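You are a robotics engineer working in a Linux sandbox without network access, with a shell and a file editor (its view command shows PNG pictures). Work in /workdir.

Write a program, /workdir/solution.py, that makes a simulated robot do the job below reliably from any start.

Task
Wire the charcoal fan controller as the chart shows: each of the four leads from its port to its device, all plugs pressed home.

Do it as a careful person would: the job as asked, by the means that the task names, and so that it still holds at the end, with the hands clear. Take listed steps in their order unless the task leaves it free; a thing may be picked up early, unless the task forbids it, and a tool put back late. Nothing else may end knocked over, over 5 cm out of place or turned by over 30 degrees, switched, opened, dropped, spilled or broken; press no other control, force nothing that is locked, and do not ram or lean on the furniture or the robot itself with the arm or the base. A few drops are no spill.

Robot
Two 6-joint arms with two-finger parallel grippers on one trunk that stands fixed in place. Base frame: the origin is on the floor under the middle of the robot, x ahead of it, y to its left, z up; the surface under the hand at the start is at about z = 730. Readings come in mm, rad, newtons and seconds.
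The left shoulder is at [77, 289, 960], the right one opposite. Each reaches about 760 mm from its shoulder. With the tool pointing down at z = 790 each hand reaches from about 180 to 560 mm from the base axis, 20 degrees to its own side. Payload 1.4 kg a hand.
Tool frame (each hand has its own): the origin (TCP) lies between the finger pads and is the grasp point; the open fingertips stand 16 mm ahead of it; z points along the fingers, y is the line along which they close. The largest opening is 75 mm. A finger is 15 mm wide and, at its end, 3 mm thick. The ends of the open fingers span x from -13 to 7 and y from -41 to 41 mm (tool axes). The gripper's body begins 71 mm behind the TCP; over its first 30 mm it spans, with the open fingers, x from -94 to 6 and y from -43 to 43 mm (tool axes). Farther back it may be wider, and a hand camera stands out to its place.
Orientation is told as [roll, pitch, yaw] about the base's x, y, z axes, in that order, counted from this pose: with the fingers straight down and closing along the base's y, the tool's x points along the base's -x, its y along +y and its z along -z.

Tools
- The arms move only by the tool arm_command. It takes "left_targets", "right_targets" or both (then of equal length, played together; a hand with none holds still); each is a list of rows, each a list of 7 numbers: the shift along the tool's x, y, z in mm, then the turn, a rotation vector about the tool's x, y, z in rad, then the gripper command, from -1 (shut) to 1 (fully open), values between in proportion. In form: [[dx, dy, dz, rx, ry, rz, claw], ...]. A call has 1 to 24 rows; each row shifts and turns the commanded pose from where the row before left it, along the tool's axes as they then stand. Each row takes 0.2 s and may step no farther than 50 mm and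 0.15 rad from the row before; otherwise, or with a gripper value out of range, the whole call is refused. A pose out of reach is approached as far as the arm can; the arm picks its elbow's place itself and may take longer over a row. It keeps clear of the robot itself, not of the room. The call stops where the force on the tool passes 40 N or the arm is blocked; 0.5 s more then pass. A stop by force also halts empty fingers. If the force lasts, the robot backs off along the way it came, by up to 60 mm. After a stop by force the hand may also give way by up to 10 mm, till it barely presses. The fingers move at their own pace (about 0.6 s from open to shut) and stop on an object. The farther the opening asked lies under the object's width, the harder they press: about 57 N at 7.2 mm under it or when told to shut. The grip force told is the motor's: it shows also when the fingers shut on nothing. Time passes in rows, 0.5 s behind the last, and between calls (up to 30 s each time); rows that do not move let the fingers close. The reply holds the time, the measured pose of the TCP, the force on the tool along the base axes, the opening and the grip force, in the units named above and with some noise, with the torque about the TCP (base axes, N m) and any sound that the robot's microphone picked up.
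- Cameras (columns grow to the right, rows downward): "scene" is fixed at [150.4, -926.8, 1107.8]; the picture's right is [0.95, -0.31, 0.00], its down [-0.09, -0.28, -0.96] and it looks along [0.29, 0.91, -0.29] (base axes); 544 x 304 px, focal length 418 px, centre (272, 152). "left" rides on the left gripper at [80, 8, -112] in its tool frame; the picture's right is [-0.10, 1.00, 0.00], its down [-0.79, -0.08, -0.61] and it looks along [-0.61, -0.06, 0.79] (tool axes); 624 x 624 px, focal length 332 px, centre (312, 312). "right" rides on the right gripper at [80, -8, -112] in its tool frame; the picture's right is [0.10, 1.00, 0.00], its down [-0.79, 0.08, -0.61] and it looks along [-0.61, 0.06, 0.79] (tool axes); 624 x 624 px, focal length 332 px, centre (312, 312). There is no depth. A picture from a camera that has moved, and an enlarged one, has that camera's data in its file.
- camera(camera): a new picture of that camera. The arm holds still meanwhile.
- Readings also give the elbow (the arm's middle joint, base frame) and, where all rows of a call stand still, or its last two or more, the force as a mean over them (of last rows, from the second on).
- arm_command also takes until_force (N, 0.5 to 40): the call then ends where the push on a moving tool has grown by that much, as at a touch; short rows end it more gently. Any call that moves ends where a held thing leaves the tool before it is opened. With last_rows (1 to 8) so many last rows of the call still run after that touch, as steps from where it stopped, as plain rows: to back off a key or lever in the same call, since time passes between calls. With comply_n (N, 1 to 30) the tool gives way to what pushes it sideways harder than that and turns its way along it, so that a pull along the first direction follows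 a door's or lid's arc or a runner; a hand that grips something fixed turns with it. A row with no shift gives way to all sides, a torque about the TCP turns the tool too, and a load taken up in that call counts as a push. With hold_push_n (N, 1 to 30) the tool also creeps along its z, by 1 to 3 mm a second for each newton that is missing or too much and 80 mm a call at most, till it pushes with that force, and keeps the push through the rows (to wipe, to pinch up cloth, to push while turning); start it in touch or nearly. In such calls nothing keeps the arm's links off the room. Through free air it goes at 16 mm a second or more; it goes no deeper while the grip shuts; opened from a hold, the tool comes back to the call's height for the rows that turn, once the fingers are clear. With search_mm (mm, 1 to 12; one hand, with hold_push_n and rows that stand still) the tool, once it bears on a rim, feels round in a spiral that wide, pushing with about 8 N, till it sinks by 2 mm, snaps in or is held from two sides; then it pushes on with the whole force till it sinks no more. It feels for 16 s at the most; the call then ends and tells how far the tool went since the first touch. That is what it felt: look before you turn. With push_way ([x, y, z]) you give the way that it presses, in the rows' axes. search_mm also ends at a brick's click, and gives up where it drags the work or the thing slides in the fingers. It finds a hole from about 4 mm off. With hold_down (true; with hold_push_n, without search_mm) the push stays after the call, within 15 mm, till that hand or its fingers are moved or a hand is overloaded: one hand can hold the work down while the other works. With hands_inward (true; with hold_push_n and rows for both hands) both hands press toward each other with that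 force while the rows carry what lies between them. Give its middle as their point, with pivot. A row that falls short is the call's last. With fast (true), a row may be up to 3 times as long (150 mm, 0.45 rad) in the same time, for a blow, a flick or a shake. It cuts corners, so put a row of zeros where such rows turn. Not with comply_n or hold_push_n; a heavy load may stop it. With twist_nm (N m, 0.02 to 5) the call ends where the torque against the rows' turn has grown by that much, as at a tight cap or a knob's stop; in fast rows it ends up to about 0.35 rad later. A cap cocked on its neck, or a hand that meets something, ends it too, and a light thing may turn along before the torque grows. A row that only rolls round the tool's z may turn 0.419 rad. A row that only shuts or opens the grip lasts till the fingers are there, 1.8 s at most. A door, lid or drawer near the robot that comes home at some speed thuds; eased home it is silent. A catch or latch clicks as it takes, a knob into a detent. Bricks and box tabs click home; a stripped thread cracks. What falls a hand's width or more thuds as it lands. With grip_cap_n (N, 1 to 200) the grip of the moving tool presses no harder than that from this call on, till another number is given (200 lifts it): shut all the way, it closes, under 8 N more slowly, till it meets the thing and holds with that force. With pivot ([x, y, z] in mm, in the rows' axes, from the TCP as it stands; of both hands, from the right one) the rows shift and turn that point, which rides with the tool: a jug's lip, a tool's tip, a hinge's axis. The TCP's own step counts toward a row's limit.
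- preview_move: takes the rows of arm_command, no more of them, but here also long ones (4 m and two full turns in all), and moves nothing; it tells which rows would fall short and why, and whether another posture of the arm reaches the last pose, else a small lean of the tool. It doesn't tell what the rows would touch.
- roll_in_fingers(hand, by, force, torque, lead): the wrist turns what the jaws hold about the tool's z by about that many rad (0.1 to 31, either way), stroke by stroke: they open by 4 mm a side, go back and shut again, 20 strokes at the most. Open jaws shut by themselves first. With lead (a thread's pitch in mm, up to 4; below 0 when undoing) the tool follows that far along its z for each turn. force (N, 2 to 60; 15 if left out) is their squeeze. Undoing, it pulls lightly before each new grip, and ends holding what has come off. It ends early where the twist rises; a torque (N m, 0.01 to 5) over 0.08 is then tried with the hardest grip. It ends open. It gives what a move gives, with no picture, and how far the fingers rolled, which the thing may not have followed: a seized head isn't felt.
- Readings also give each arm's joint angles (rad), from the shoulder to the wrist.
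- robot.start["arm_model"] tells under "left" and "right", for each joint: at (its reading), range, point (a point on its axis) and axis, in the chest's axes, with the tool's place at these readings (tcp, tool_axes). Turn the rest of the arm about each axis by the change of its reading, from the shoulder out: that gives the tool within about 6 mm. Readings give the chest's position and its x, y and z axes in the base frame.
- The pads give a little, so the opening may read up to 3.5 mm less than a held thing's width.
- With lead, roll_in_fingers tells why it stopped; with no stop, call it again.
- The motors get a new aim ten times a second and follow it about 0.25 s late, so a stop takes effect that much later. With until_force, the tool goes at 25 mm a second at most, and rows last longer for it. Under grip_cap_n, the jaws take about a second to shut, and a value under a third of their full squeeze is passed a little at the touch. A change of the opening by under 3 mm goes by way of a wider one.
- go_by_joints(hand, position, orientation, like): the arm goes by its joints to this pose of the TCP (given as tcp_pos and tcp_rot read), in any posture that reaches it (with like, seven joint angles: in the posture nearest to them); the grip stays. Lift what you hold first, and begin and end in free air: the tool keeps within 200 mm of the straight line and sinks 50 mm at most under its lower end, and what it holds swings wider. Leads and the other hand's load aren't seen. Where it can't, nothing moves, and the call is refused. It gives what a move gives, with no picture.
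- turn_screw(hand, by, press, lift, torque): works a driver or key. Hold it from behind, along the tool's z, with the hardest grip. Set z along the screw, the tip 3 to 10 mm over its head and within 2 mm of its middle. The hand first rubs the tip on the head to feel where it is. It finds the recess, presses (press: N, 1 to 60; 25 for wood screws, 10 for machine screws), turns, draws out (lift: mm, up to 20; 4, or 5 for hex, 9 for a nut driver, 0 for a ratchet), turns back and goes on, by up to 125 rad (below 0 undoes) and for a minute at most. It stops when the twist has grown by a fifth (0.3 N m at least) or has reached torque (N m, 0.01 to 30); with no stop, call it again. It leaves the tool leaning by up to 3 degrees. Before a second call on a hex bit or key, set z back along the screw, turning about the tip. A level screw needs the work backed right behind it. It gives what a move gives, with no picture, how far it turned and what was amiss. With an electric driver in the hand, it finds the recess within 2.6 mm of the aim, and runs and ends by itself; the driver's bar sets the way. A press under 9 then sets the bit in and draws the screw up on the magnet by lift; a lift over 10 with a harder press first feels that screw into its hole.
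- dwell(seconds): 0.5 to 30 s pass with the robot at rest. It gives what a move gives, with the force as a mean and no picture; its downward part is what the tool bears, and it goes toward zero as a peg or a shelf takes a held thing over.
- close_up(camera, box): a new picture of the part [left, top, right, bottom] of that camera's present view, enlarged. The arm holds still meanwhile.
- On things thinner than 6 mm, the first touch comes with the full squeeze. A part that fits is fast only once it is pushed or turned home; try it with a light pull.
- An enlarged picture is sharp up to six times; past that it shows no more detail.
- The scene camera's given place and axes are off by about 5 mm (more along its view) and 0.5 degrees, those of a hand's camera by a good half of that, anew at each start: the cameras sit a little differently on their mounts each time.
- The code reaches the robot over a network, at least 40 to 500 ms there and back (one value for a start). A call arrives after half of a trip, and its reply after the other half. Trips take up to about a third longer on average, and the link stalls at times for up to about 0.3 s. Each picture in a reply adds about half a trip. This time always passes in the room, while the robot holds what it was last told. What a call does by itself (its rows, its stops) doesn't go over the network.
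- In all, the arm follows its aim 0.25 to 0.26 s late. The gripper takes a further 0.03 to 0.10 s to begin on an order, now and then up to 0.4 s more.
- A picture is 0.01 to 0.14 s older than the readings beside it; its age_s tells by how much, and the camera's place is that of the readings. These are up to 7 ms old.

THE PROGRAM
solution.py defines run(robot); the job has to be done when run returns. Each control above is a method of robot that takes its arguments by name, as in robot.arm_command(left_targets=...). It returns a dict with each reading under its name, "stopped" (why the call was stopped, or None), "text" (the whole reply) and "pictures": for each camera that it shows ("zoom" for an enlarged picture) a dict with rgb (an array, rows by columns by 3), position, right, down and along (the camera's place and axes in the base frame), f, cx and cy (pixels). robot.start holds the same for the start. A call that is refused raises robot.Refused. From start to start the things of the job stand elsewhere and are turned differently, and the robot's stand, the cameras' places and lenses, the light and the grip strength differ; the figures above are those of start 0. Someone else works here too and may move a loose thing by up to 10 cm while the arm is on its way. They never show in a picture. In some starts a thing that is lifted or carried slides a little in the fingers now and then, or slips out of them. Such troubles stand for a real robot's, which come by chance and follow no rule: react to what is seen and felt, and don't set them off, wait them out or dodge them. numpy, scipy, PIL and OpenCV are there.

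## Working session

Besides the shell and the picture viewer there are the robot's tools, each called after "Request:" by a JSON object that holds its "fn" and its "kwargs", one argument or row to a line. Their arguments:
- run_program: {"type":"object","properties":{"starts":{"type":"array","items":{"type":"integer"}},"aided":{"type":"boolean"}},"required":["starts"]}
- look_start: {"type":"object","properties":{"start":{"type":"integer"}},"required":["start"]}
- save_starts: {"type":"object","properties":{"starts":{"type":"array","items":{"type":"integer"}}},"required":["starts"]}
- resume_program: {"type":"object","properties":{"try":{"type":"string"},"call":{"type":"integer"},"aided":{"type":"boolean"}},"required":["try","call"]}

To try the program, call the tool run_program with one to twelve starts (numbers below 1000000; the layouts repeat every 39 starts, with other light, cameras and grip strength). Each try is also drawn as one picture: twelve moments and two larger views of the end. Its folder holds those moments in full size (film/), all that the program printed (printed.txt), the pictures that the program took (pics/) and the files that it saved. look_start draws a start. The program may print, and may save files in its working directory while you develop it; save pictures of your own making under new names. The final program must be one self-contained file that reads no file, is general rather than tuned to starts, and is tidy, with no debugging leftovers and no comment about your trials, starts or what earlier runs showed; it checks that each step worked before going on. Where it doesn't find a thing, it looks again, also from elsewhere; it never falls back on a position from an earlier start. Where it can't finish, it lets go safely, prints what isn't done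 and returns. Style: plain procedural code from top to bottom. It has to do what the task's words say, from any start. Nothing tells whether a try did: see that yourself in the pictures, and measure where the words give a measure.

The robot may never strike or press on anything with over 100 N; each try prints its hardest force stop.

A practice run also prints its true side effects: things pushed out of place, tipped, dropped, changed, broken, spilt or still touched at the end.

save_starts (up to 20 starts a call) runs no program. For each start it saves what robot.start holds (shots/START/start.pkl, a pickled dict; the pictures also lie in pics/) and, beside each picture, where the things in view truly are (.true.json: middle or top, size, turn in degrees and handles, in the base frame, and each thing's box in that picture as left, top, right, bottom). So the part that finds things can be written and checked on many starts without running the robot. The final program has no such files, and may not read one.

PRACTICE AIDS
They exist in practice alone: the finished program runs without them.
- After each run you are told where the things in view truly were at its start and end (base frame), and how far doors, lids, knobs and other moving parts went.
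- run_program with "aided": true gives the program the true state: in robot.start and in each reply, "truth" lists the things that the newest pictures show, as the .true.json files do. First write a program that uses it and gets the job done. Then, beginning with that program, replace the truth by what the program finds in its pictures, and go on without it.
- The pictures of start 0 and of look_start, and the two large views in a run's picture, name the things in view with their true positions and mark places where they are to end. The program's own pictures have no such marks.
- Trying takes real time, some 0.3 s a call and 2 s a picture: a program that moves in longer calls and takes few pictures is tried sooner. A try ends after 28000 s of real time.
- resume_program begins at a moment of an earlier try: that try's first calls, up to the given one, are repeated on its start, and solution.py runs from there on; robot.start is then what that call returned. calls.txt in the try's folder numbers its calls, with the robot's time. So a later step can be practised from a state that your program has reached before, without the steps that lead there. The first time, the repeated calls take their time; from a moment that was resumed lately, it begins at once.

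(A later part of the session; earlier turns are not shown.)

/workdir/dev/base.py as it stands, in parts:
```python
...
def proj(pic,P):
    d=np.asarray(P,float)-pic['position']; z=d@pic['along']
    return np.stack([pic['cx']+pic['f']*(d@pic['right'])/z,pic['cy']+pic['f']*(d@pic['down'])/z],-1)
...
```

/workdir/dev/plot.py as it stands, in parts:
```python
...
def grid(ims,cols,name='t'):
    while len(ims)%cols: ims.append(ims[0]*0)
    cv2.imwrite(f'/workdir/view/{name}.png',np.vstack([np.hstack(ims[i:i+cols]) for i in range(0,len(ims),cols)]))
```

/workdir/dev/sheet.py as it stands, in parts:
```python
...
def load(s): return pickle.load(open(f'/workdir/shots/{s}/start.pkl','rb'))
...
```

Request:
{"fn": "run_program", "kwargs": {
  "starts": [0,7,9],
  "aided": true
}}

```text
start 0: the program ran to its end; ended at 129 s after 112 calls; force stops 0; side effects: none; picture: runs/016_start0/film.png
truly, at the start (base frame, mm): red lead middle [381.0, -383.0, 732.0]; red plug middle [531.0, -392.0, 736.0], turned -103.0 degrees; red plug middle [520.0, -439.0, 736.0], turned -103.0 degrees; black lead middle [347.0, 397.0, 732.0]; black plug middle [498.0, 410.0, 736.0], turned -117.0 degrees; black plug middle [476.0, 367.0, 736.0], turned -117.0 degrees; yellow lead middle [408.0, -264.0, 732.0]; yellow plug middle [532.0, -176.0, 736.0], turned -82.0 degrees; yellow plug middle [538.0, -224.0, 736.0], turned -82.0 degrees; blue lead middle [380.0, 288.0, 732.0]; blue plug middle [524.0, 323.0, 736.0], turned -86.0 degrees; blue plug middle [527.0, 275.0, 736.0], turned -86.0 degrees; wiring chart middle [702.0, -148.0, 863.0], turned -92.0 degrees
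truly, at the end (base frame, mm): red lead middle [381.0, -383.0, 732.0]; red plug middle [531.0, -392.0, 736.0], turned -103.0 degrees; red plug middle [520.0, -439.0, 736.0], turned -103.0 degrees; black lead middle [347.0, 397.0, 732.0]; black plug middle [498.0, 410.0, 736.0], turned -117.0 degrees; black plug middle [476.0, 367.0, 736.0], turned -117.0 degrees; yellow lead middle [408.0, -264.0, 732.0]; yellow plug middle [532.0, -176.0, 736.0], turned -82.0 degrees; yellow plug middle [538.0, -224.0, 736.0], turned -82.0 degrees; blue lead middle [380.0, 288.0, 732.0]; blue plug middle [524.0, 323.0, 736.0], turned -86.0 degrees; blue plug middle [527.0, 275.0, 736.0], turned -86.0 degrees; caddy knob middle [282.0, 665.0, 758.0], turned -90.0 degrees; table caddy middle [392.0, 705.0, 761.0], turned -90.0 degrees

start 7: the program ran to its end; ended at 137 s after 112 calls; force stops 0; side effects: none; picture: runs/016_start7/film.png
truly, at the start (base frame, mm): red lead middle [585.0, -246.0, 732.0]; red plug middle [736.0, -243.0, 736.0], turned -98.0 degrees; red plug middle [729.0, -290.0, 736.0], turned -98.0 degrees; black lead middle [541.0, 407.0, 732.0]; black plug middle [686.0, 375.0, 736.0], turned -112.0 degrees; black plug middle [668.0, 330.0, 736.0], turned -112.0 degrees; yellow lead middle [451.0, -220.0, 733.0]; yellow plug middle [579.0, -137.0, 736.0], turned -82.0 degrees; yellow plug middle [585.0, -185.0, 736.0], turned -82.0 degrees; blue lead middle [330.0, 313.0, 732.0]; blue plug middle [466.0, 371.0, 736.0], turned -76.0 degrees; blue plug middle [477.0, 324.0, 736.0], turned -76.0 degrees
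truly, at the end (base frame, mm): red lead middle [585.0, -246.0, 732.0]; red plug middle [736.0, -243.0, 736.0], turned -98.0 degrees; red plug middle [729.0, -290.0, 736.0], turned -98.0 degrees; black lead middle [541.0, 407.0, 732.0]; black plug middle [686.0, 375.0, 736.0], turned -112.0 degrees; black plug middle [668.0, 330.0, 736.0], turned -112.0 degrees; yellow lead middle [451.0, -220.0, 733.0]; yellow plug middle [579.0, -137.0, 736.0], turned -82.0 degrees; yellow plug middle [585.0, -185.0, 736.0], turned -82.0 degrees; blue lead middle [330.0, 313.0, 732.0]; blue plug middle [466.0, 371.0, 736.0], turned -76.0 degrees; blue plug middle [477.0, 324.0, 736.0], turned -76.0 degrees; caddy knob middle [332.0, 715.0, 758.0], turned -90.0 degrees; table caddy middle [442.0, 755.0, 761.0], turned -90.0 degrees

start 9: the program ran to its end; ended at 131 s after 112 calls; force stops 0; side effects: none; picture: runs/016_start9/film.png
truly, at the start (base frame, mm): red lead middle [545.0, -298.0, 732.0]; red plug middle [683.0, -238.0, 736.0], turned -76.0 degrees; red plug middle [695.0, -285.0, 736.0], turned -76.0 degrees; black lead middle [407.0, 463.0, 732.0]; black plug middle [559.0, 468.0, 736.0], turned -117.0 degrees; black plug middle [537.0, 425.0, 736.0], turned -117.0 degrees; yellow lead middle [403.0, -201.0, 733.0]; yellow plug middle [557.0, -193.0, 736.0], turned -119.0 degrees; yellow plug middle [534.0, -235.0, 736.0], turned -119.0 degrees; blue lead middle [375.0, 265.0, 732.0]; blue plug middle [515.0, 315.0, 736.0], turned -80.0 degrees; blue plug middle [523.0, 267.0, 736.0], turned -80.0 degrees
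truly, at the end (base frame, mm): red lead middle [545.0, -298.0, 732.0]; red plug middle [695.0, -285.0, 736.0], turned -76.0 degrees; black lead middle [407.0, 463.0, 732.0]; black plug middle [559.0, 468.0, 736.0], turned -117.0 degrees; black plug middle [537.0, 425.0, 736.0], turned -117.0 degrees; yellow lead middle [403.0, -201.0, 733.0]; blue lead middle [375.0, 265.0, 732.0]; blue plug middle [515.0, 315.0, 736.0], turned -80.0 degrees; blue plug middle [523.0, 267.0, 736.0], turned -80.0 degrees; caddy knob middle [332.0, 715.0, 758.0], turned -90.0 degrees; table caddy middle [442.0, 755.0, 761.0], turned -90.0 degrees
```

```bash
cd /workdir && ls && ls dev runs && cat dev/base.py && cat dev/kin.py && cat dev/tile.py dev/tr.py dev/sheet.py dev/plot.py
```

```text
dev
pics
runs
shots
solution.py
start0
view
dev:
base.py
e1.py
e10.py
e11.py
e12.py
e13.py
e2.py
e3.py
e4.py
e5.py
e6.py
e7.py
e8.py
e9.py
kin.py
plot.py
sheet.py
sheet2.py
t1.py
t2.py
t3.py
tile.py
tr.py
tri0.py

runs:
003_start0
004_start0
005_start0
006_start0
007_start0
008_start0
009_start0
010_start0
011_start0
012_start0
013_start0
014_start0
015_start0
015_start1
016_start0
016_start7
016_start9
import numpy as np, cv2, pickle
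from scipy.spatial.transform import Rotation as Rot
R0=np.diag([-1.,1.,-1.])
LOG=[]
S={}
def pose(h,r=None):
    r=r or S['last']
    return np.array(r[h+'_tcp_pos'],float), Rot.from_euler('xyz',r[h+'_tcp_rot']).as_matrix()@R0
def ori(yaw=0,tilt=0,roll=0):
    return Rot.from_euler('ZYX',[yaw,-tilt,roll],degrees=True).as_matrix()@R0
def init(robot):
    S['r']=robot; S['last']=robot.start; S['grip']={'left':1.,'right':1.}
    for h in ('left','right'):
        if robot.start[h+'_opening']<70: S['grip'][h]=-1. if robot.start[h+'_finger_force']>3 else robot.start[h+'_opening']/37.5-1
def call(name,**kw):
    r=getattr(S['r'],name)(**kw)
    if 'left_tcp_pos' in r: S['last']=r
    LOG.append((name,kw,{k:v for k,v in r.items() if k!='pictures'},list(r.get('pictures',{}) or {})))
    return r
def show(h,tag=''):
    r=S['last']
    print(tag,h,'t',r['time'],'pos',r[h+'_tcp_pos'],'rot',np.round(np.degrees(r[h+'_tcp_rot']),1),'F',r[h+'_wrist_force'],'T',r[h+'_torque'],'op',r[h+'_opening'],r[h+'_finger_force'],'j',r[h+'_joint angles'],r['stopped'] or '')
def rows_to(p0,Ra,p1,Rb,g,step=40,ang=0.12):
    rv=Rot.from_matrix(Ra.T@Rb).as_rotvec()
    n=int(max(1,np.ceil(np.linalg.norm(p1-p0)/step),np.ceil(np.linalg.norm(rv)/ang)))
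    rows=[];R=Ra
    for i in range(n):
        rows.append([*map(float,R.T@(p1-p0)/n),*map(float,rv/n),g]); R=R@Rot.from_rotvec(rv/n).as_matrix()
    return rows
def move(h,p,R=None,g=None,step=40,ang=.12,**kw):
    p0,Ra=pose(h)
    if R is None: R=Ra
    if g is not None: S['grip'][h]=g
    rows=rows_to(p0,Ra,np.array(p,float),R,S['grip'][h],step,ang)
    for i in range(0,len(rows),24):
        r=call('arm_command',**{h+'_targets':rows[i:i+24]},**kw)
        if r['stopped']: break
    return r
def save(name,pic):
    cv2.imwrite(name+'.png',pic['rgb'][:,:,::-1])
    pickle.dump((pic,{k:v for k,v in S['last'].items() if k!='pictures'}),open(name+'.pkl','wb'))
def snap(cam,name):
    r=call('camera',camera=cam); p=r['pictures'][cam]; save(name,p); return p
def zoom(cam,box,name):
    r=call('close_up',camera=cam,box=[int(b) for b in box]); p=r['pictures']['zoom']; save(name,p); return p
def proj(pic,P):
    d=np.asarray(P,float)-pic['position']; z=d@pic['along']
    return np.stack([pic['cx']+pic['f']*(d@pic['right'])/z,pic['cy']+pic['f']*(d@pic['down'])/z],-1)
def dump(): pickle.dump(LOG,open('log.pkl','wb'))
def ik(h,p,R):
    z=R[:,2]; W=np.asarray(p,float)-166.6*z-44*R[:,0]
    b=np.array([60,300 if h=='left' else -300,960.]); d=W-b
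    az=np.arctan2(d[1],d[0]); er=np.array([np.cos(az),np.sin(az),0]); et=np.array([-er[1],er[0],0])
    tilt=np.arctan2(z@er,-z[2]); q5=np.arcsin(np.clip(z@et,-1,1))
    r=d@er-20-73.7*np.sin(tilt); hh=d[2]+73.7*np.cos(tilt); D=np.hypot(r,hh)
    c=np.clip((D*D-264**2-252.3**2)/(2*264*252.3),-1,1); e=np.arccos(c)
    q2=np.arctan2(r,hh)-np.arctan2(252.3*np.sin(e),264+252.3*c); q3=e+0.2403; q4=np.pi-q2-q3-tilt
    n=np.cos(tilt)*er+np.sin(tilt)*np.array([0,0,1.])
    q6=np.arctan2(np.cross(n,-R[:,0])@(-z),n@-R[:,0])
    return dict(az=az,q2=q2,q3=q3,q4=q4,q5=q5,q6=q6,D=D)
def grip(h,g,**kw):
    S['grip'][h]=g
    return call('arm_command',**{h+'_targets':[[0,0,0,0,0,0,g]]},**kw)
def go(h,p,R=None,tol=1.,n=2,**kw):
    for i in range(n+1):
        r=move(h,p,R,**kw)
        if r['stopped'] or np.linalg.norm(pose(h)[0]-p)<tol: break
    return r
def plugs(r,name):
    return [(t['centre'],t['yaw'],t['tilt']) for t in r.get('truth',[]) if t['name']==name+' plug']
def sz(h,name,off=(-10,0,10),w=60):
    p=S['r'].start['pictures'].get('scene') if 'pictures' in S['r'].start else None
    if p is None or 'scene' not in S: S['scene']=snap('scene','scene')
    p=S['scene']; u=proj(p,pose(h)[0]+off); u=np.clip(u,[w,w*.7],[544-w,304-w*.7])
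    zoom('scene',[u[0]-w,u[1]-w*.7,u[0]+w,u[1]+w*.7],name)
def inhand(h,col):
    p,R=pose(h); best=min(plugs(S['last'],col),key=lambda t:np.linalg.norm(np.array(t[0])-p))
    print('   plug',best,'in tool',np.round(R.T@(np.array(best[0])-p),1))
CMD={}
def cmd(h):
    if h not in CMD: CMD[h]=pose(h)
    return CMD[h]
def move(h,p,R=None,g=None,step=40,ang=.12,**kw):
    p0,Ra=cmd(h); p=np.array(p,float)
    if R is None: R=Ra
    if g is not None: S['grip'][h]=g
    rows=rows_to(p0,Ra,p,R,S['grip'][h],step,ang)
    for i in range(0,len(rows),24):
        r=call('arm_command',**{h+'_targets':rows[i:i+24]},**kw)
        if r['stopped']: break
    CMD[h]=(p,R)
    if r['stopped'] or 'hold_push_n' in kw:
        d=(p-p0)/(np.linalg.norm(p-p0)+1e-9); CMD[h]=(p0+d*((pose(h)[0]-p0)@d),R) if 'hold_push_n' not in kw else (pose(h)[0],R)
    return r
def go(h,p,R=None,tol=.7,n=4,v=False,**kw):
    p=np.array(p,float)
    if R is None: R=cmd(h)[1]
    r=move(h,p,R,**kw)
    for i in range(n):
        pm,Rm=pose(h); e=p-pm
        if v: print('    e',e.round(1),np.degrees(Rot.from_matrix(R@Rm.T).as_rotvec()).round(1))
        if r['stopped'] or np.linalg.norm(e)<tol: break
        r=move(h,cmd(h)[0]+e,cmd(h)[1])
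    return r
def ray(p,u):
    v=p['along']+p['right']*(u[0]-p['cx'])/p['f']+p['down']*(u[1]-p['cy'])/p['f']; return p['position'],v/np.linalg.norm(v)
def hit(p,u,z):
    o,v=ray(p,u); return o+v*(z-o[2])/v[2]
import numpy as np,pickle
from scipy.spatial.transform import Rotation as Rot
J=[0,1,3,4,5,6]
def fk(M,q,chest=(0,0,960.)):
    R=np.eye(3); t=np.zeros(3); ax=[];pt=[]
    for k,j in enumerate(J):
        a=R@np.array(M['axis'][j]); a/=np.linalg.norm(a); p=R@np.array(M['point'][j])+t
        Q=Rot.from_rotvec(a*(q[k]-M['at'][j])).as_matrix(); R=Q@R; t=Q@(t-p)+p; ax.append(a);pt.append(p)
    P=R@np.array(M['tcp'])+t; A=R@Rot.from_matrix(np.array(M['tool_axes']).T).as_matrix()
    Jc=np.array([np.r_[np.cross(a,P-p),a] for a,p in zip(ax,pt)]).T
    return P+chest,A,Jc
def ikn(M,p,R,q):
    q=np.array(q,float)
    for i in range(20):
        P,A,Jc=fk(M,q); e=np.r_[p-P,Rot.from_matrix(R@A.T).as_rotvec()]
        d=np.linalg.solve(Jc,e); q+=d
        if abs(d).max()<1e-7: break
    return q
import sys,cv2,numpy as np,os
# tile.py out cols size files...
out,cols,size=sys.argv[1],int(sys.argv[2]),int(sys.argv[3])
ims=[]
for f in sys.argv[4:]:
    im=cv2.imread(f); s=size/max(im.shape[:2]); im=cv2.resize(im,None,fx=s,fy=s,interpolation=cv2.INTER_AREA if s<1 else cv2.INTER_CUBIC)
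    cv2.putText(im,os.path.basename(f)[:-4],(4,16),0,.55,(255,0,255),1); ims.append(im)
H=max(i.shape[0] for i in ims);W=max(i.shape[1] for i in ims)
ims=[cv2.copyMakeBorder(i,0,H-i.shape[0],0,W-i.shape[1],0) for i in ims]
while len(ims)%cols: ims.append(ims[0]*0)
cv2.imwrite('/workdir/view/'+out+'.png',np.vstack([np.hstack(ims[i:i+cols]) for i in range(0,len(ims),cols)]))
import json,glob,pickle,numpy as np
def truth(s):
    T={}
    for f in glob.glob(f'/workdir/shots/{s}/pics/*.true.json'):
        for t in json.load(open(f))['things']:
            T[(t['name'],tuple(t['centre']))]=t
    return list(T.values())
if __name__=='__main__':
  names=set()
  for s in range(40):
    T=truth(s); d=pickle.load(open(f'/workdir/shots/{s}/start.pkl','rb'))
    names|={t['name'] for t in T}
    out=f"{s:2d} "
    for c in ['black','blue','yellow','red']:
        out+=c[:3]+':'+' '.join(f"({t['centre'][0]:.0f},{t['centre'][1]:.0f},{t['yaw']+90:.0f})" for t in T if t['name']==c+' plug')+' '
    ch=[t for t in T if t['name']=='wiring chart']
    out+=' ch'+str([(t['centre'],t['yaw']+90) for t in ch])
    print(out)
  print(names)
  for s in range(0,40,3):
    d=pickle.load(open(f'/workdir/shots/{s}/start.pkl','rb'))
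    print(s,d['left_tcp_pos'],d['right_tcp_pos'],d['chest position'],d['pictures']['scene']['position'],d['pictures']['left']['f'],d['pictures']['right']['f'],d['pictures']['scene']['f'])
import pickle,cv2,numpy as np,sys
def load(s): return pickle.load(open(f'/workdir/shots/{s}/start.pkl','rb'))
if __name__=='__main__':
    for g in range(0,40,6):
        rows=[]
        ims=[]
        for s in range(g,min(g+6,40)):
            d=load(s)
            im=np.hstack([d['pictures']['left']['rgb'][:480][::-1,::-1],d['pictures']['right']['rgb'][:480][::-1,::-1]]).copy()
            im=cv2.resize(im,None,fx=.75,fy=.75,interpolation=cv2.INTER_AREA)
            cv2.putText(im,str(s),(5,25),0,1,(255,0,255),2)
            ims.append(im)
        while len(ims)<6: ims.append(ims[0]*0)
        out=np.vstack([np.hstack(ims[i:i+2]) for i in (0,2,4)])
        cv2.imwrite(f'/workdir/view/sheet{g}.png',out[:,:,::-1])
import cv2,numpy as np
COL=[(200,0,0),(0,0,220),(0,150,0),(0,140,220),(160,0,160),(100,100,100)]
def panel(series,title='',W=900,H=220,ylim=None):
    im=np.full((H,W,3),255,np.uint8)
    xs=np.concatenate([np.asarray(s[0],float) for s in series]); ys=np.concatenate([np.asarray(s[1],float) for s in series])
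    x0,x1=xs.min(),xs.max(); y0,y1=ylim or (ys.min(),ys.max())
    f=lambda x,y:(int(45+(x-x0)/(x1-x0+1e-9)*(W-55)),int(H-12-(y-y0)/(y1-y0+1e-9)*(H-30)))
    for y in np.linspace(y0,y1,5): cv2.line(im,f(x0,y),f(x1,y),(225,225,225)); cv2.putText(im,f'{y:.3g}',(0,f(x0,y)[1]+4),0,.38,(0,0,0))
    for s,c in zip(series,COL):
        P=[f(x,y) for x,y in zip(s[0],s[1])]
        if len(s)<3: cv2.polylines(im,[np.array(P)],False,c,1,cv2.LINE_AA)
        for p in P: cv2.circle(im,p,2,c,-1)
    cv2.putText(im,f'{title}  x:{x0:.3g}..{x1:.3g}',(50,12),0,.45,(0,0,0)); return im
def grid(ims,cols,name='t'):
    while len(ims)%cols: ims.append(ims[0]*0)
    cv2.imwrite(f'/workdir/view/{name}.png',np.vstack([np.hstack(ims[i:i+cols]) for i in range(0,len(ims),cols)]))
```

View /workdir/start0/pics/000_scene.png

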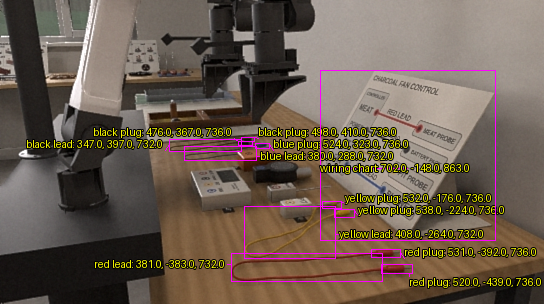

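```bash
cd /workdir && cat dev/e13.py && python dev/tile.py t 4 400 runs/016_start0/right0[0-9].png runs/016_start0/right1[01].png && python dev/tr.py | head -45
```

```text
def run(robot):
    init(robot)
    rng=np.random.default_rng(1)
    pickle.dump(robot.start['arm_model'],open('model.pkl','wb'))
    for h,o,s in (('right','left',-1),('left','right',1)):
        move(o,[300,-s*430,960],ori(0,0))
        move(h,[300,s*300,960],ori(0,0))
        k=0
        while k<26:
            yaw=-s*rng.uniform(-15,90); tilt=rng.uniform(-5,35); roll=rng.uniform(-12,12)
            R=ori(yaw,tilt,roll); tgt=np.array([rng.uniform(330,420),rng.uniform(-60,60),762])
            v=R@np.array([-.33,0,.94]); cam=tgt-v*rng.uniform(230,330); p=cam-R@[80,0,-112]
            q=ik(h,p,R)
            if p[2]<850 or q['D']>495 or abs(q['q4'])>1.45 or cam[0]<170 or abs(q['q6'])>1.8 or q['q2']<-.2: continue
            move(h,p,R); snap(h,f'{h}{k:02d}'); k+=1
        move(h,[300,s*430,960],ori(0,0))
        snap(h,f'{h}open')
    dump()
 0 bla:(498,410,-27) (476,367,-27) blu:(524,323,4) (527,275,4) yel:(532,-176,8) (538,-224,8) red:(531,-392,-13) (520,-439,-13)  ch[([702.0, -148.0, 863.0], -2.0)]
 1 bla: blu:(532,224,20) (548,178,18) yel:(526,-274,7) (529,-322,6) red:(441,-422,170) (420,-464,153)  ch[]
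 2 bla:(437,357,23) (452,311,21) blu:(558,204,-16) (547,157,-16) yel:(527,-276,0) (527,-324,0) red:(452,-438,11) (461,-486,11)  ch[]
 3 bla:(618,432,-33) (592,391,-33) blu:(485,375,12) (495,328,12) yel:(466,-344,16) (480,-391,16) red:(663,-308,11) (672,-355,11)  ch[]
 4 bla:(724,284,12) blu: yel:(531,-262,-15) (518,-308,-16) red:(585,-375,-33) (559,-416,-33)  ch[]
 5 bla:(716,370,-31) (691,329,-31) blu:(568,304,-19) yel:(537,-227,-15) (550,-276,-2) red:(595,-325,-27) (559,-361,-16)  ch[]
 6 bla:(666,236,-31) (641,195,-31) blu:(481,264,0) (481,216,0) yel:(488,-345,5) (492,-392,5) red:(635,-345,-3) (633,-393,-3)  ch[([691.0, -73.0, 863.0], -1.0)]
 7 bla:(686,375,-22) (668,330,-22) blu:(466,371,14) (477,324,14) yel:(579,-137,8) (585,-185,8) red:(736,-243,-8) (729,-290,-8)  ch[]
 8 bla:(567,534,-16) (553,488,-16) blu:(666,388,18) (681,342,18) yel:(630,-71,30) (654,-112,30) red:(591,-281,16) (604,-327,16)  ch[]
 9 bla:(559,468,-27) (537,425,-27) blu:(515,315,10) (523,267,10) yel:(557,-193,-29) (534,-235,-29) red:(683,-238,14) (695,-285,14)  ch[]
10 bla:(618,300,-9) (611,252,-9) blu:(460,325,-5) (455,277,-5) yel: red:(591,-318,-27) (569,-361,-27)  ch[]
11 bla:(606,351,-20) (590,305,-20) blu: yel:(581,-214,0) (581,-262,0) red:(715,-326,12) (725,-373,12)  ch[]
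12 bla:(769,290,18) (783,244,18) blu: yel:(547,-294,32) (572,-335,32) red:(677,-366,-30) (653,-407,-30)  ch[]
13 bla:(759,226,5) blu:(637,280,-17) (623,234,-17) yel:(656,-151,11) (665,-198,11) red:(527,-387,12) (537,-434,12)  ch[]
14 bla:(423,455,29) (441,424,37) blu:(473,334,25) (471,273,-1) yel:(574,-101,-35) (547,-140,-35) red:(488,-319,5) (492,-367,5)  ch[]
15 bla:(535,301,3) (538,253,2) blu:(563,203,-23) (537,159,-9) yel:(538,-336,16) (572,-379,22) red:(604,-419,-2) (602,-467,-3)  ch[]
16 bla:(605,399,-34) (578,359,-34) blu: yel:(568,-286,-13) (557,-333,-13) red:(467,-352,32) (493,-392,32)  ch[]
17 bla:(553,328,30) (577,286,30) blu:(652,278,-14) (640,231,-14) yel:(619,-230,25) (639,-273,25) red:(718,-349,28) (741,-391,28)  ch[]
18 bla:(659,422,21) (677,376,21) blu:(576,327,27) (598,284,27) yel:(617,-244,11) red:(567,-318,-4) (565,-366,-8)  ch[]
19 bla:(614,403,-32) (588,362,-32) blu:(597,320,5) (601,272,5) yel:(558,-236,-7) red:(701,-288,-14) (689,-335,-14)  ch[]
20 bla:(668,405,23) (681,359,19) blu:(594,305,8) yel:(644,-167,-1) (643,-215,-1) red:(745,-247,19) (761,-292,19)  ch[]
21 bla:(641,368,25) (661,324,24) blu:(583,255,10) yel:(580,-253,-21) (562,-297,-21) red:(489,-400,-19) (473,-446,-19)  ch[]
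22 bla:(522,385,36) (550,346,36) blu:(598,243,14) (610,196,14) yel:(538,-237,-3) (536,-285,-3) red:(543,-403,3) (545,-451,3)  ch[]
23 bla:(627,457,-19) blu:(494,354,-9) (487,306,-9) yel:(491,-165,-26) (470,-208,-26) red:(554,-269,-1) (554,-318,-1)  ch[]
24 bla:(545,369,-39) (515,332,-39) blu:(646,187,-6) (641,139,-6) yel:(579,-278,-32) (554,-319,-32) red:(488,-346,4) (491,-394,4)  ch[]
25 bla:(575,519,-4) (571,471,-4) blu: yel:(611,-121,20) (636,-163,29) red:(568,-250,-11) (563,-298,-7)  ch[([761.0, 90.0, 863.0], 1.0)]
26 bla:(424,287,12) (435,240,12) blu:(518,225,-16) (504,178,-16) yel:(518,-214,-1) (517,-262,-1) red:(421,-412,15) (433,-459,15)  ch[]
27 bla:(558,376,37) (587,337,37) blu:(481,259,-13) (470,212,-13) yel:(437,-288,8) (444,-335,8) red:  ch[([679.0, -30.0, 863.0], -4.0)]
28 bla:(496,403,-33) blu: yel:(603,-139,-38) (573,-177,-38) red:(706,-275,-23) (687,-320,-23)  ch[]
29 bla: blu:(501,271,-28) (478,229,-28) yel:(569,-179,-2) (567,-227,-2) red:(621,-376,-36) (592,-415,-36)  ch[([752.0, -48.0, 863.0], 0.0)]
30 bla:(638,266,5) (642,218,5) blu:(434,213,-3) (432,165,-3) yel:(558,-385,-11) red:(513,-432,-20) (497,-477,-20)  ch[]
31 bla:(660,455,-12) (650,408,-12) blu:(590,330,-10) (582,282,-10) yel:(731,-207,-6) (726,-255,-6) red:(527,-343,20) (544,-388,20)  ch[]
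32 bla:(728,230,-29) (686,200,-15) blu: yel:(611,-242,-32) (586,-283,-32) red:(640,-387,-5) (636,-435,-5)  ch[]
33 bla:(525,415,-18) (510,369,-18) blu:(548,274,7) yel:(507,-279,-17) (493,-325,-17) red:(642,-304,13) (653,-351,13)  ch[]
34 bla:(501,357,-19) (486,311,-19) blu:(546,192,17) (561,145,17) yel:(575,-323,-32) (550,-363,-32) red:(483,-414,29) (507,-456,29)  ch[]
35 bla:(709,476,25) (730,432,25) blu:(595,372,-18) (580,327,-18) yel:(644,-239,14) (656,-286,14) red:(575,-298,12) (585,-346,12)  ch[]
36 bla:(546,448,-28) (523,405,-28) blu:(671,288,-31) (646,247,-31) yel:(624,-120,-12) (614,-167,-12) red:(595,-343,39) (626,-381,38)  ch[]
37 bla:(618,340,15) (630,292,15) blu:(507,266,-22) (489,221,-22) yel:(642,-242,-11) (633,-289,-11) red:(508,-388,-36) (479,-427,-36)  ch[]
38 bla:(478,432,6) (483,384,6) blu:(564,394,-19) (549,349,-19) yel:(601,-110,-17) red:  ch[]
39 bla:(498,410,-27) (476,367,-27) blu:(524,323,4) (527,275,4) yel:(532,-176,8) (538,-224,8) red:(531,-392,-13) (520,-439,-13)  ch[([702.0, -148.0, 863.0], -2.0)]
{'black plug', 'wiring chart', 'yellow plug', 'yellow lead', 'blue lead', 'table caddy', 'red plug', 'caddy knob', 'red lead', 'blue plug', 'black lead'}
0 [316.6, 103.6, 959.0] [351.3, -177.7, 957.7] [-0.1, -0.1, 959.9] [ 150.4 -926.8 1107.8] 331.5 331.5 417.6
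3 [254.3, 96.4, 1022.5] [270.4, -452.0, 991.4] [-0.0, -0.1, 960.0] [ -58.9  853.6 1056.5] 331.5 331.5 417.6
6 [274.6, 447.3, 995.4] [304.9, -136.3, 958.6] [0.1, 0.3, 960.0] [-118.6 -760.7 1207.7] 331.5 331.5 417.6
9 [339.8, 198.7, 958.1] [269.4, -453.0, 956.3] [0.0, -0.1, 960.2] [  52.8  898.1 1102.3] 331.5 331.5 403.3
```

View /workdir/view/t.png

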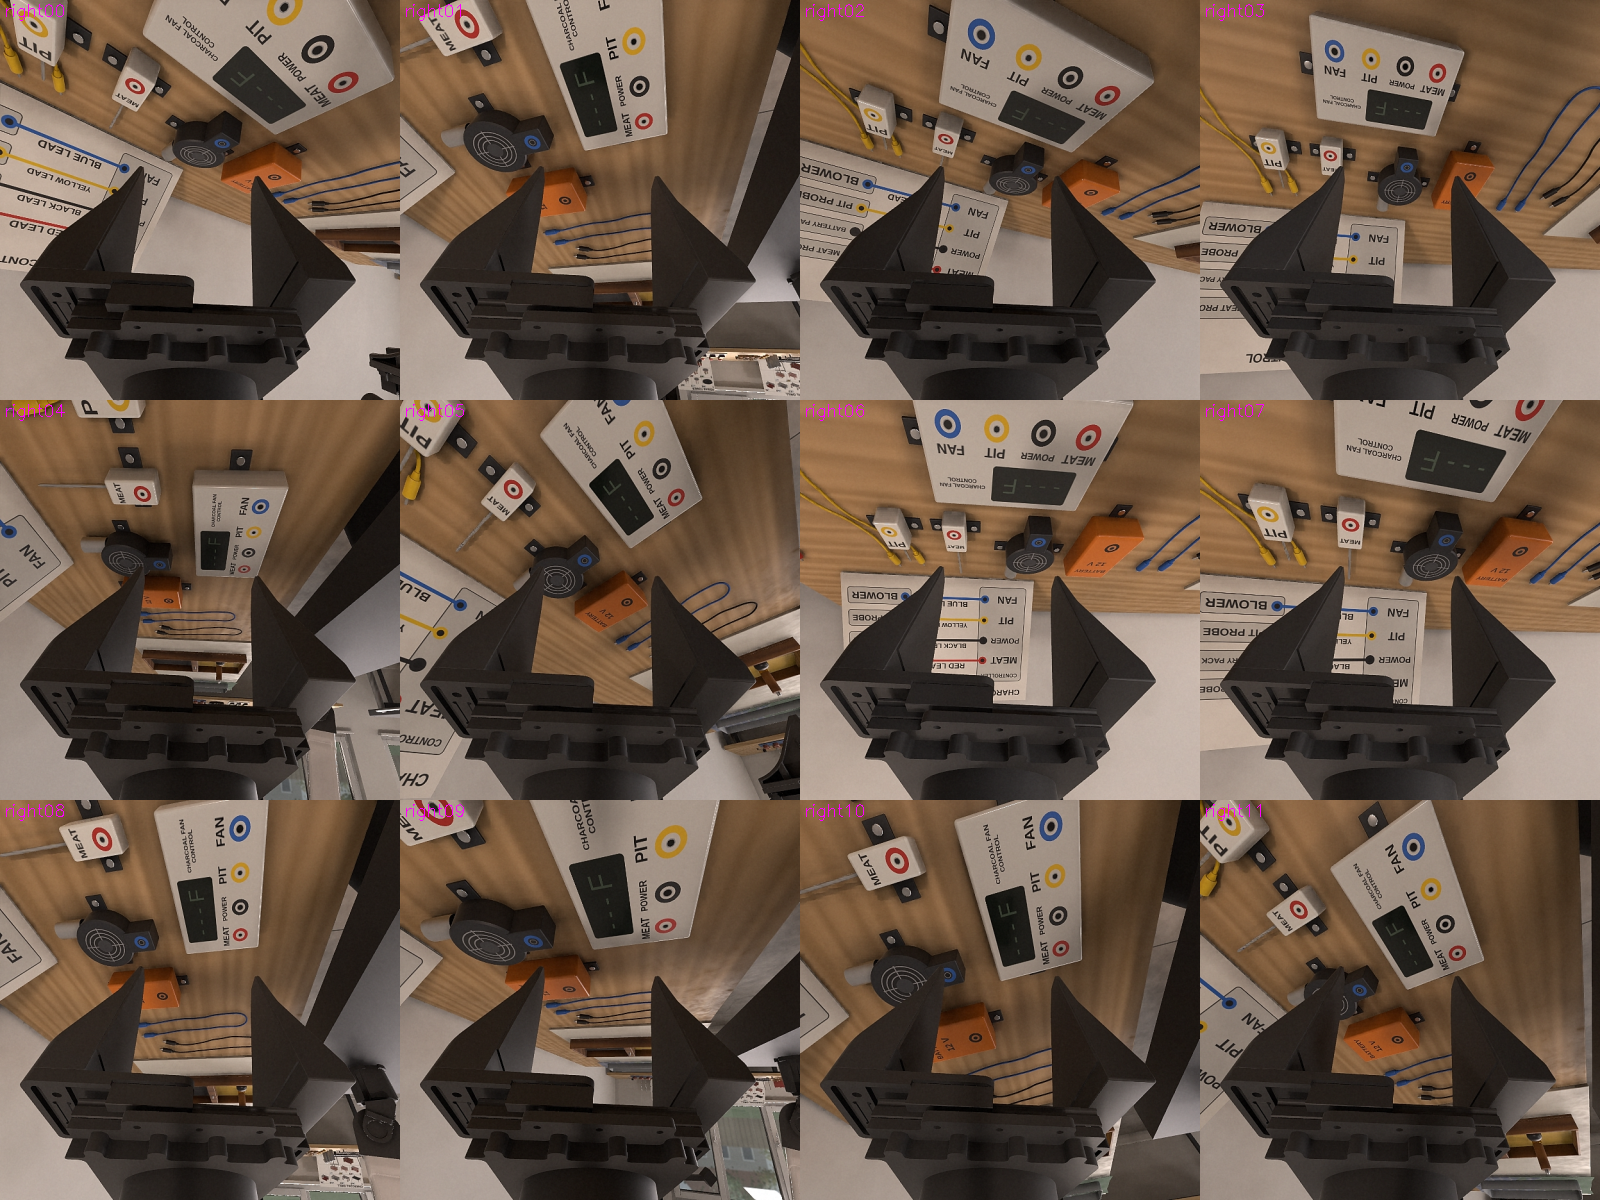

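```bash
cd /workdir && cat > dev/ring.py <<'E'
import numpy as np,cv2,pickle,sys
from base import *
def topview(pic,z,x0,x1,y0,y1,res):
    xs=np.arange(x0,x1,res); ys=np.arange(y0,y1,res)
    X,Y=np.meshgrid(xs,ys,indexing='ij'); P=np.stack([X,Y,np.full_like(X,z)],-1)
    u=proj(pic,P).astype(np.float32); ok=((P-pic['position'])@pic['along']>20)&(u>=0).all(-1)&(u<623).all(-1)
    return cv2.remap(pic['rgb'],u[...,0],u[...,1],cv2.INTER_LINEAR),ok,xs,ys
def band(r0,r1,res):
    n=int(np.ceil(r1/res))+1; y,x=np.mgrid[-n:n+1,-n:n+1]*res; r=np.hypot(x,y)
    k=np.clip((r-r0)/res+.5,0,1)*np.clip((r1-r)/res+.5,0,1); return (k/k.sum()).astype(np.float32)
def rings(pic,z=762,box=(150,650,-350,350),res=1.):
    im,ok,xs,ys=topview(pic,z,*box,res); L=np.log(im.astype(np.float32)+12)
    best=np.zeros(ok.shape,np.float32)
    for s in (.87,1,1.15):
        f=lambda a,b,I=L:cv2.filter2D(I,-1,band(a*s,b*s,res))
        m=f(7.6,9.8); v=np.maximum(f(7.6,9.8,L*L)-m*m,0).sum(-1); a=m-f(3.5,5.2); b=m-f(12.2,13.8)
        sc=np.sqrt(np.maximum((a*b).sum(-1),0))/np.sqrt(v+.004)
        best=np.maximum(best,sc)
    best[cv2.erode(ok.astype(np.uint8),np.ones((27,27),np.uint8))==0]=0
    I,Jx=np.nonzero((best==cv2.dilate(best,np.ones((15,15))))&(best>1.5))
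    return [(np.array([xs[i],ys[j],z]),best[i,j],a[i,j],b[i,j]) for i,j in zip(I,Jx)],im
if __name__=='__main__':
    ims=[]
    for k in range(12):
        pic,r=pickle.load(open(f'/workdir/runs/016_start{sys.argv[1]}/{sys.argv[2]}{k:02d}.pkl','rb'))
        R,im=rings(pic); im=im[:,:,::-1].copy()
        for p,s,a,b in R:
            c=(int(p[1]+350),int(p[0]-150)); cv2.circle(im,c,14,(0,255,0),1); cv2.putText(im,f'{s:.1f}',(c[0]-10,c[1]-16),0,.4,(255,0,255))
        ims.append(im[50:400,100:600])
    from plot import grid; grid(ims,3)
E
cd dev && time python ring.py 7 left
```

```text
real	0m8.029s
user	0m7.893s
sys	0m0.232s
```

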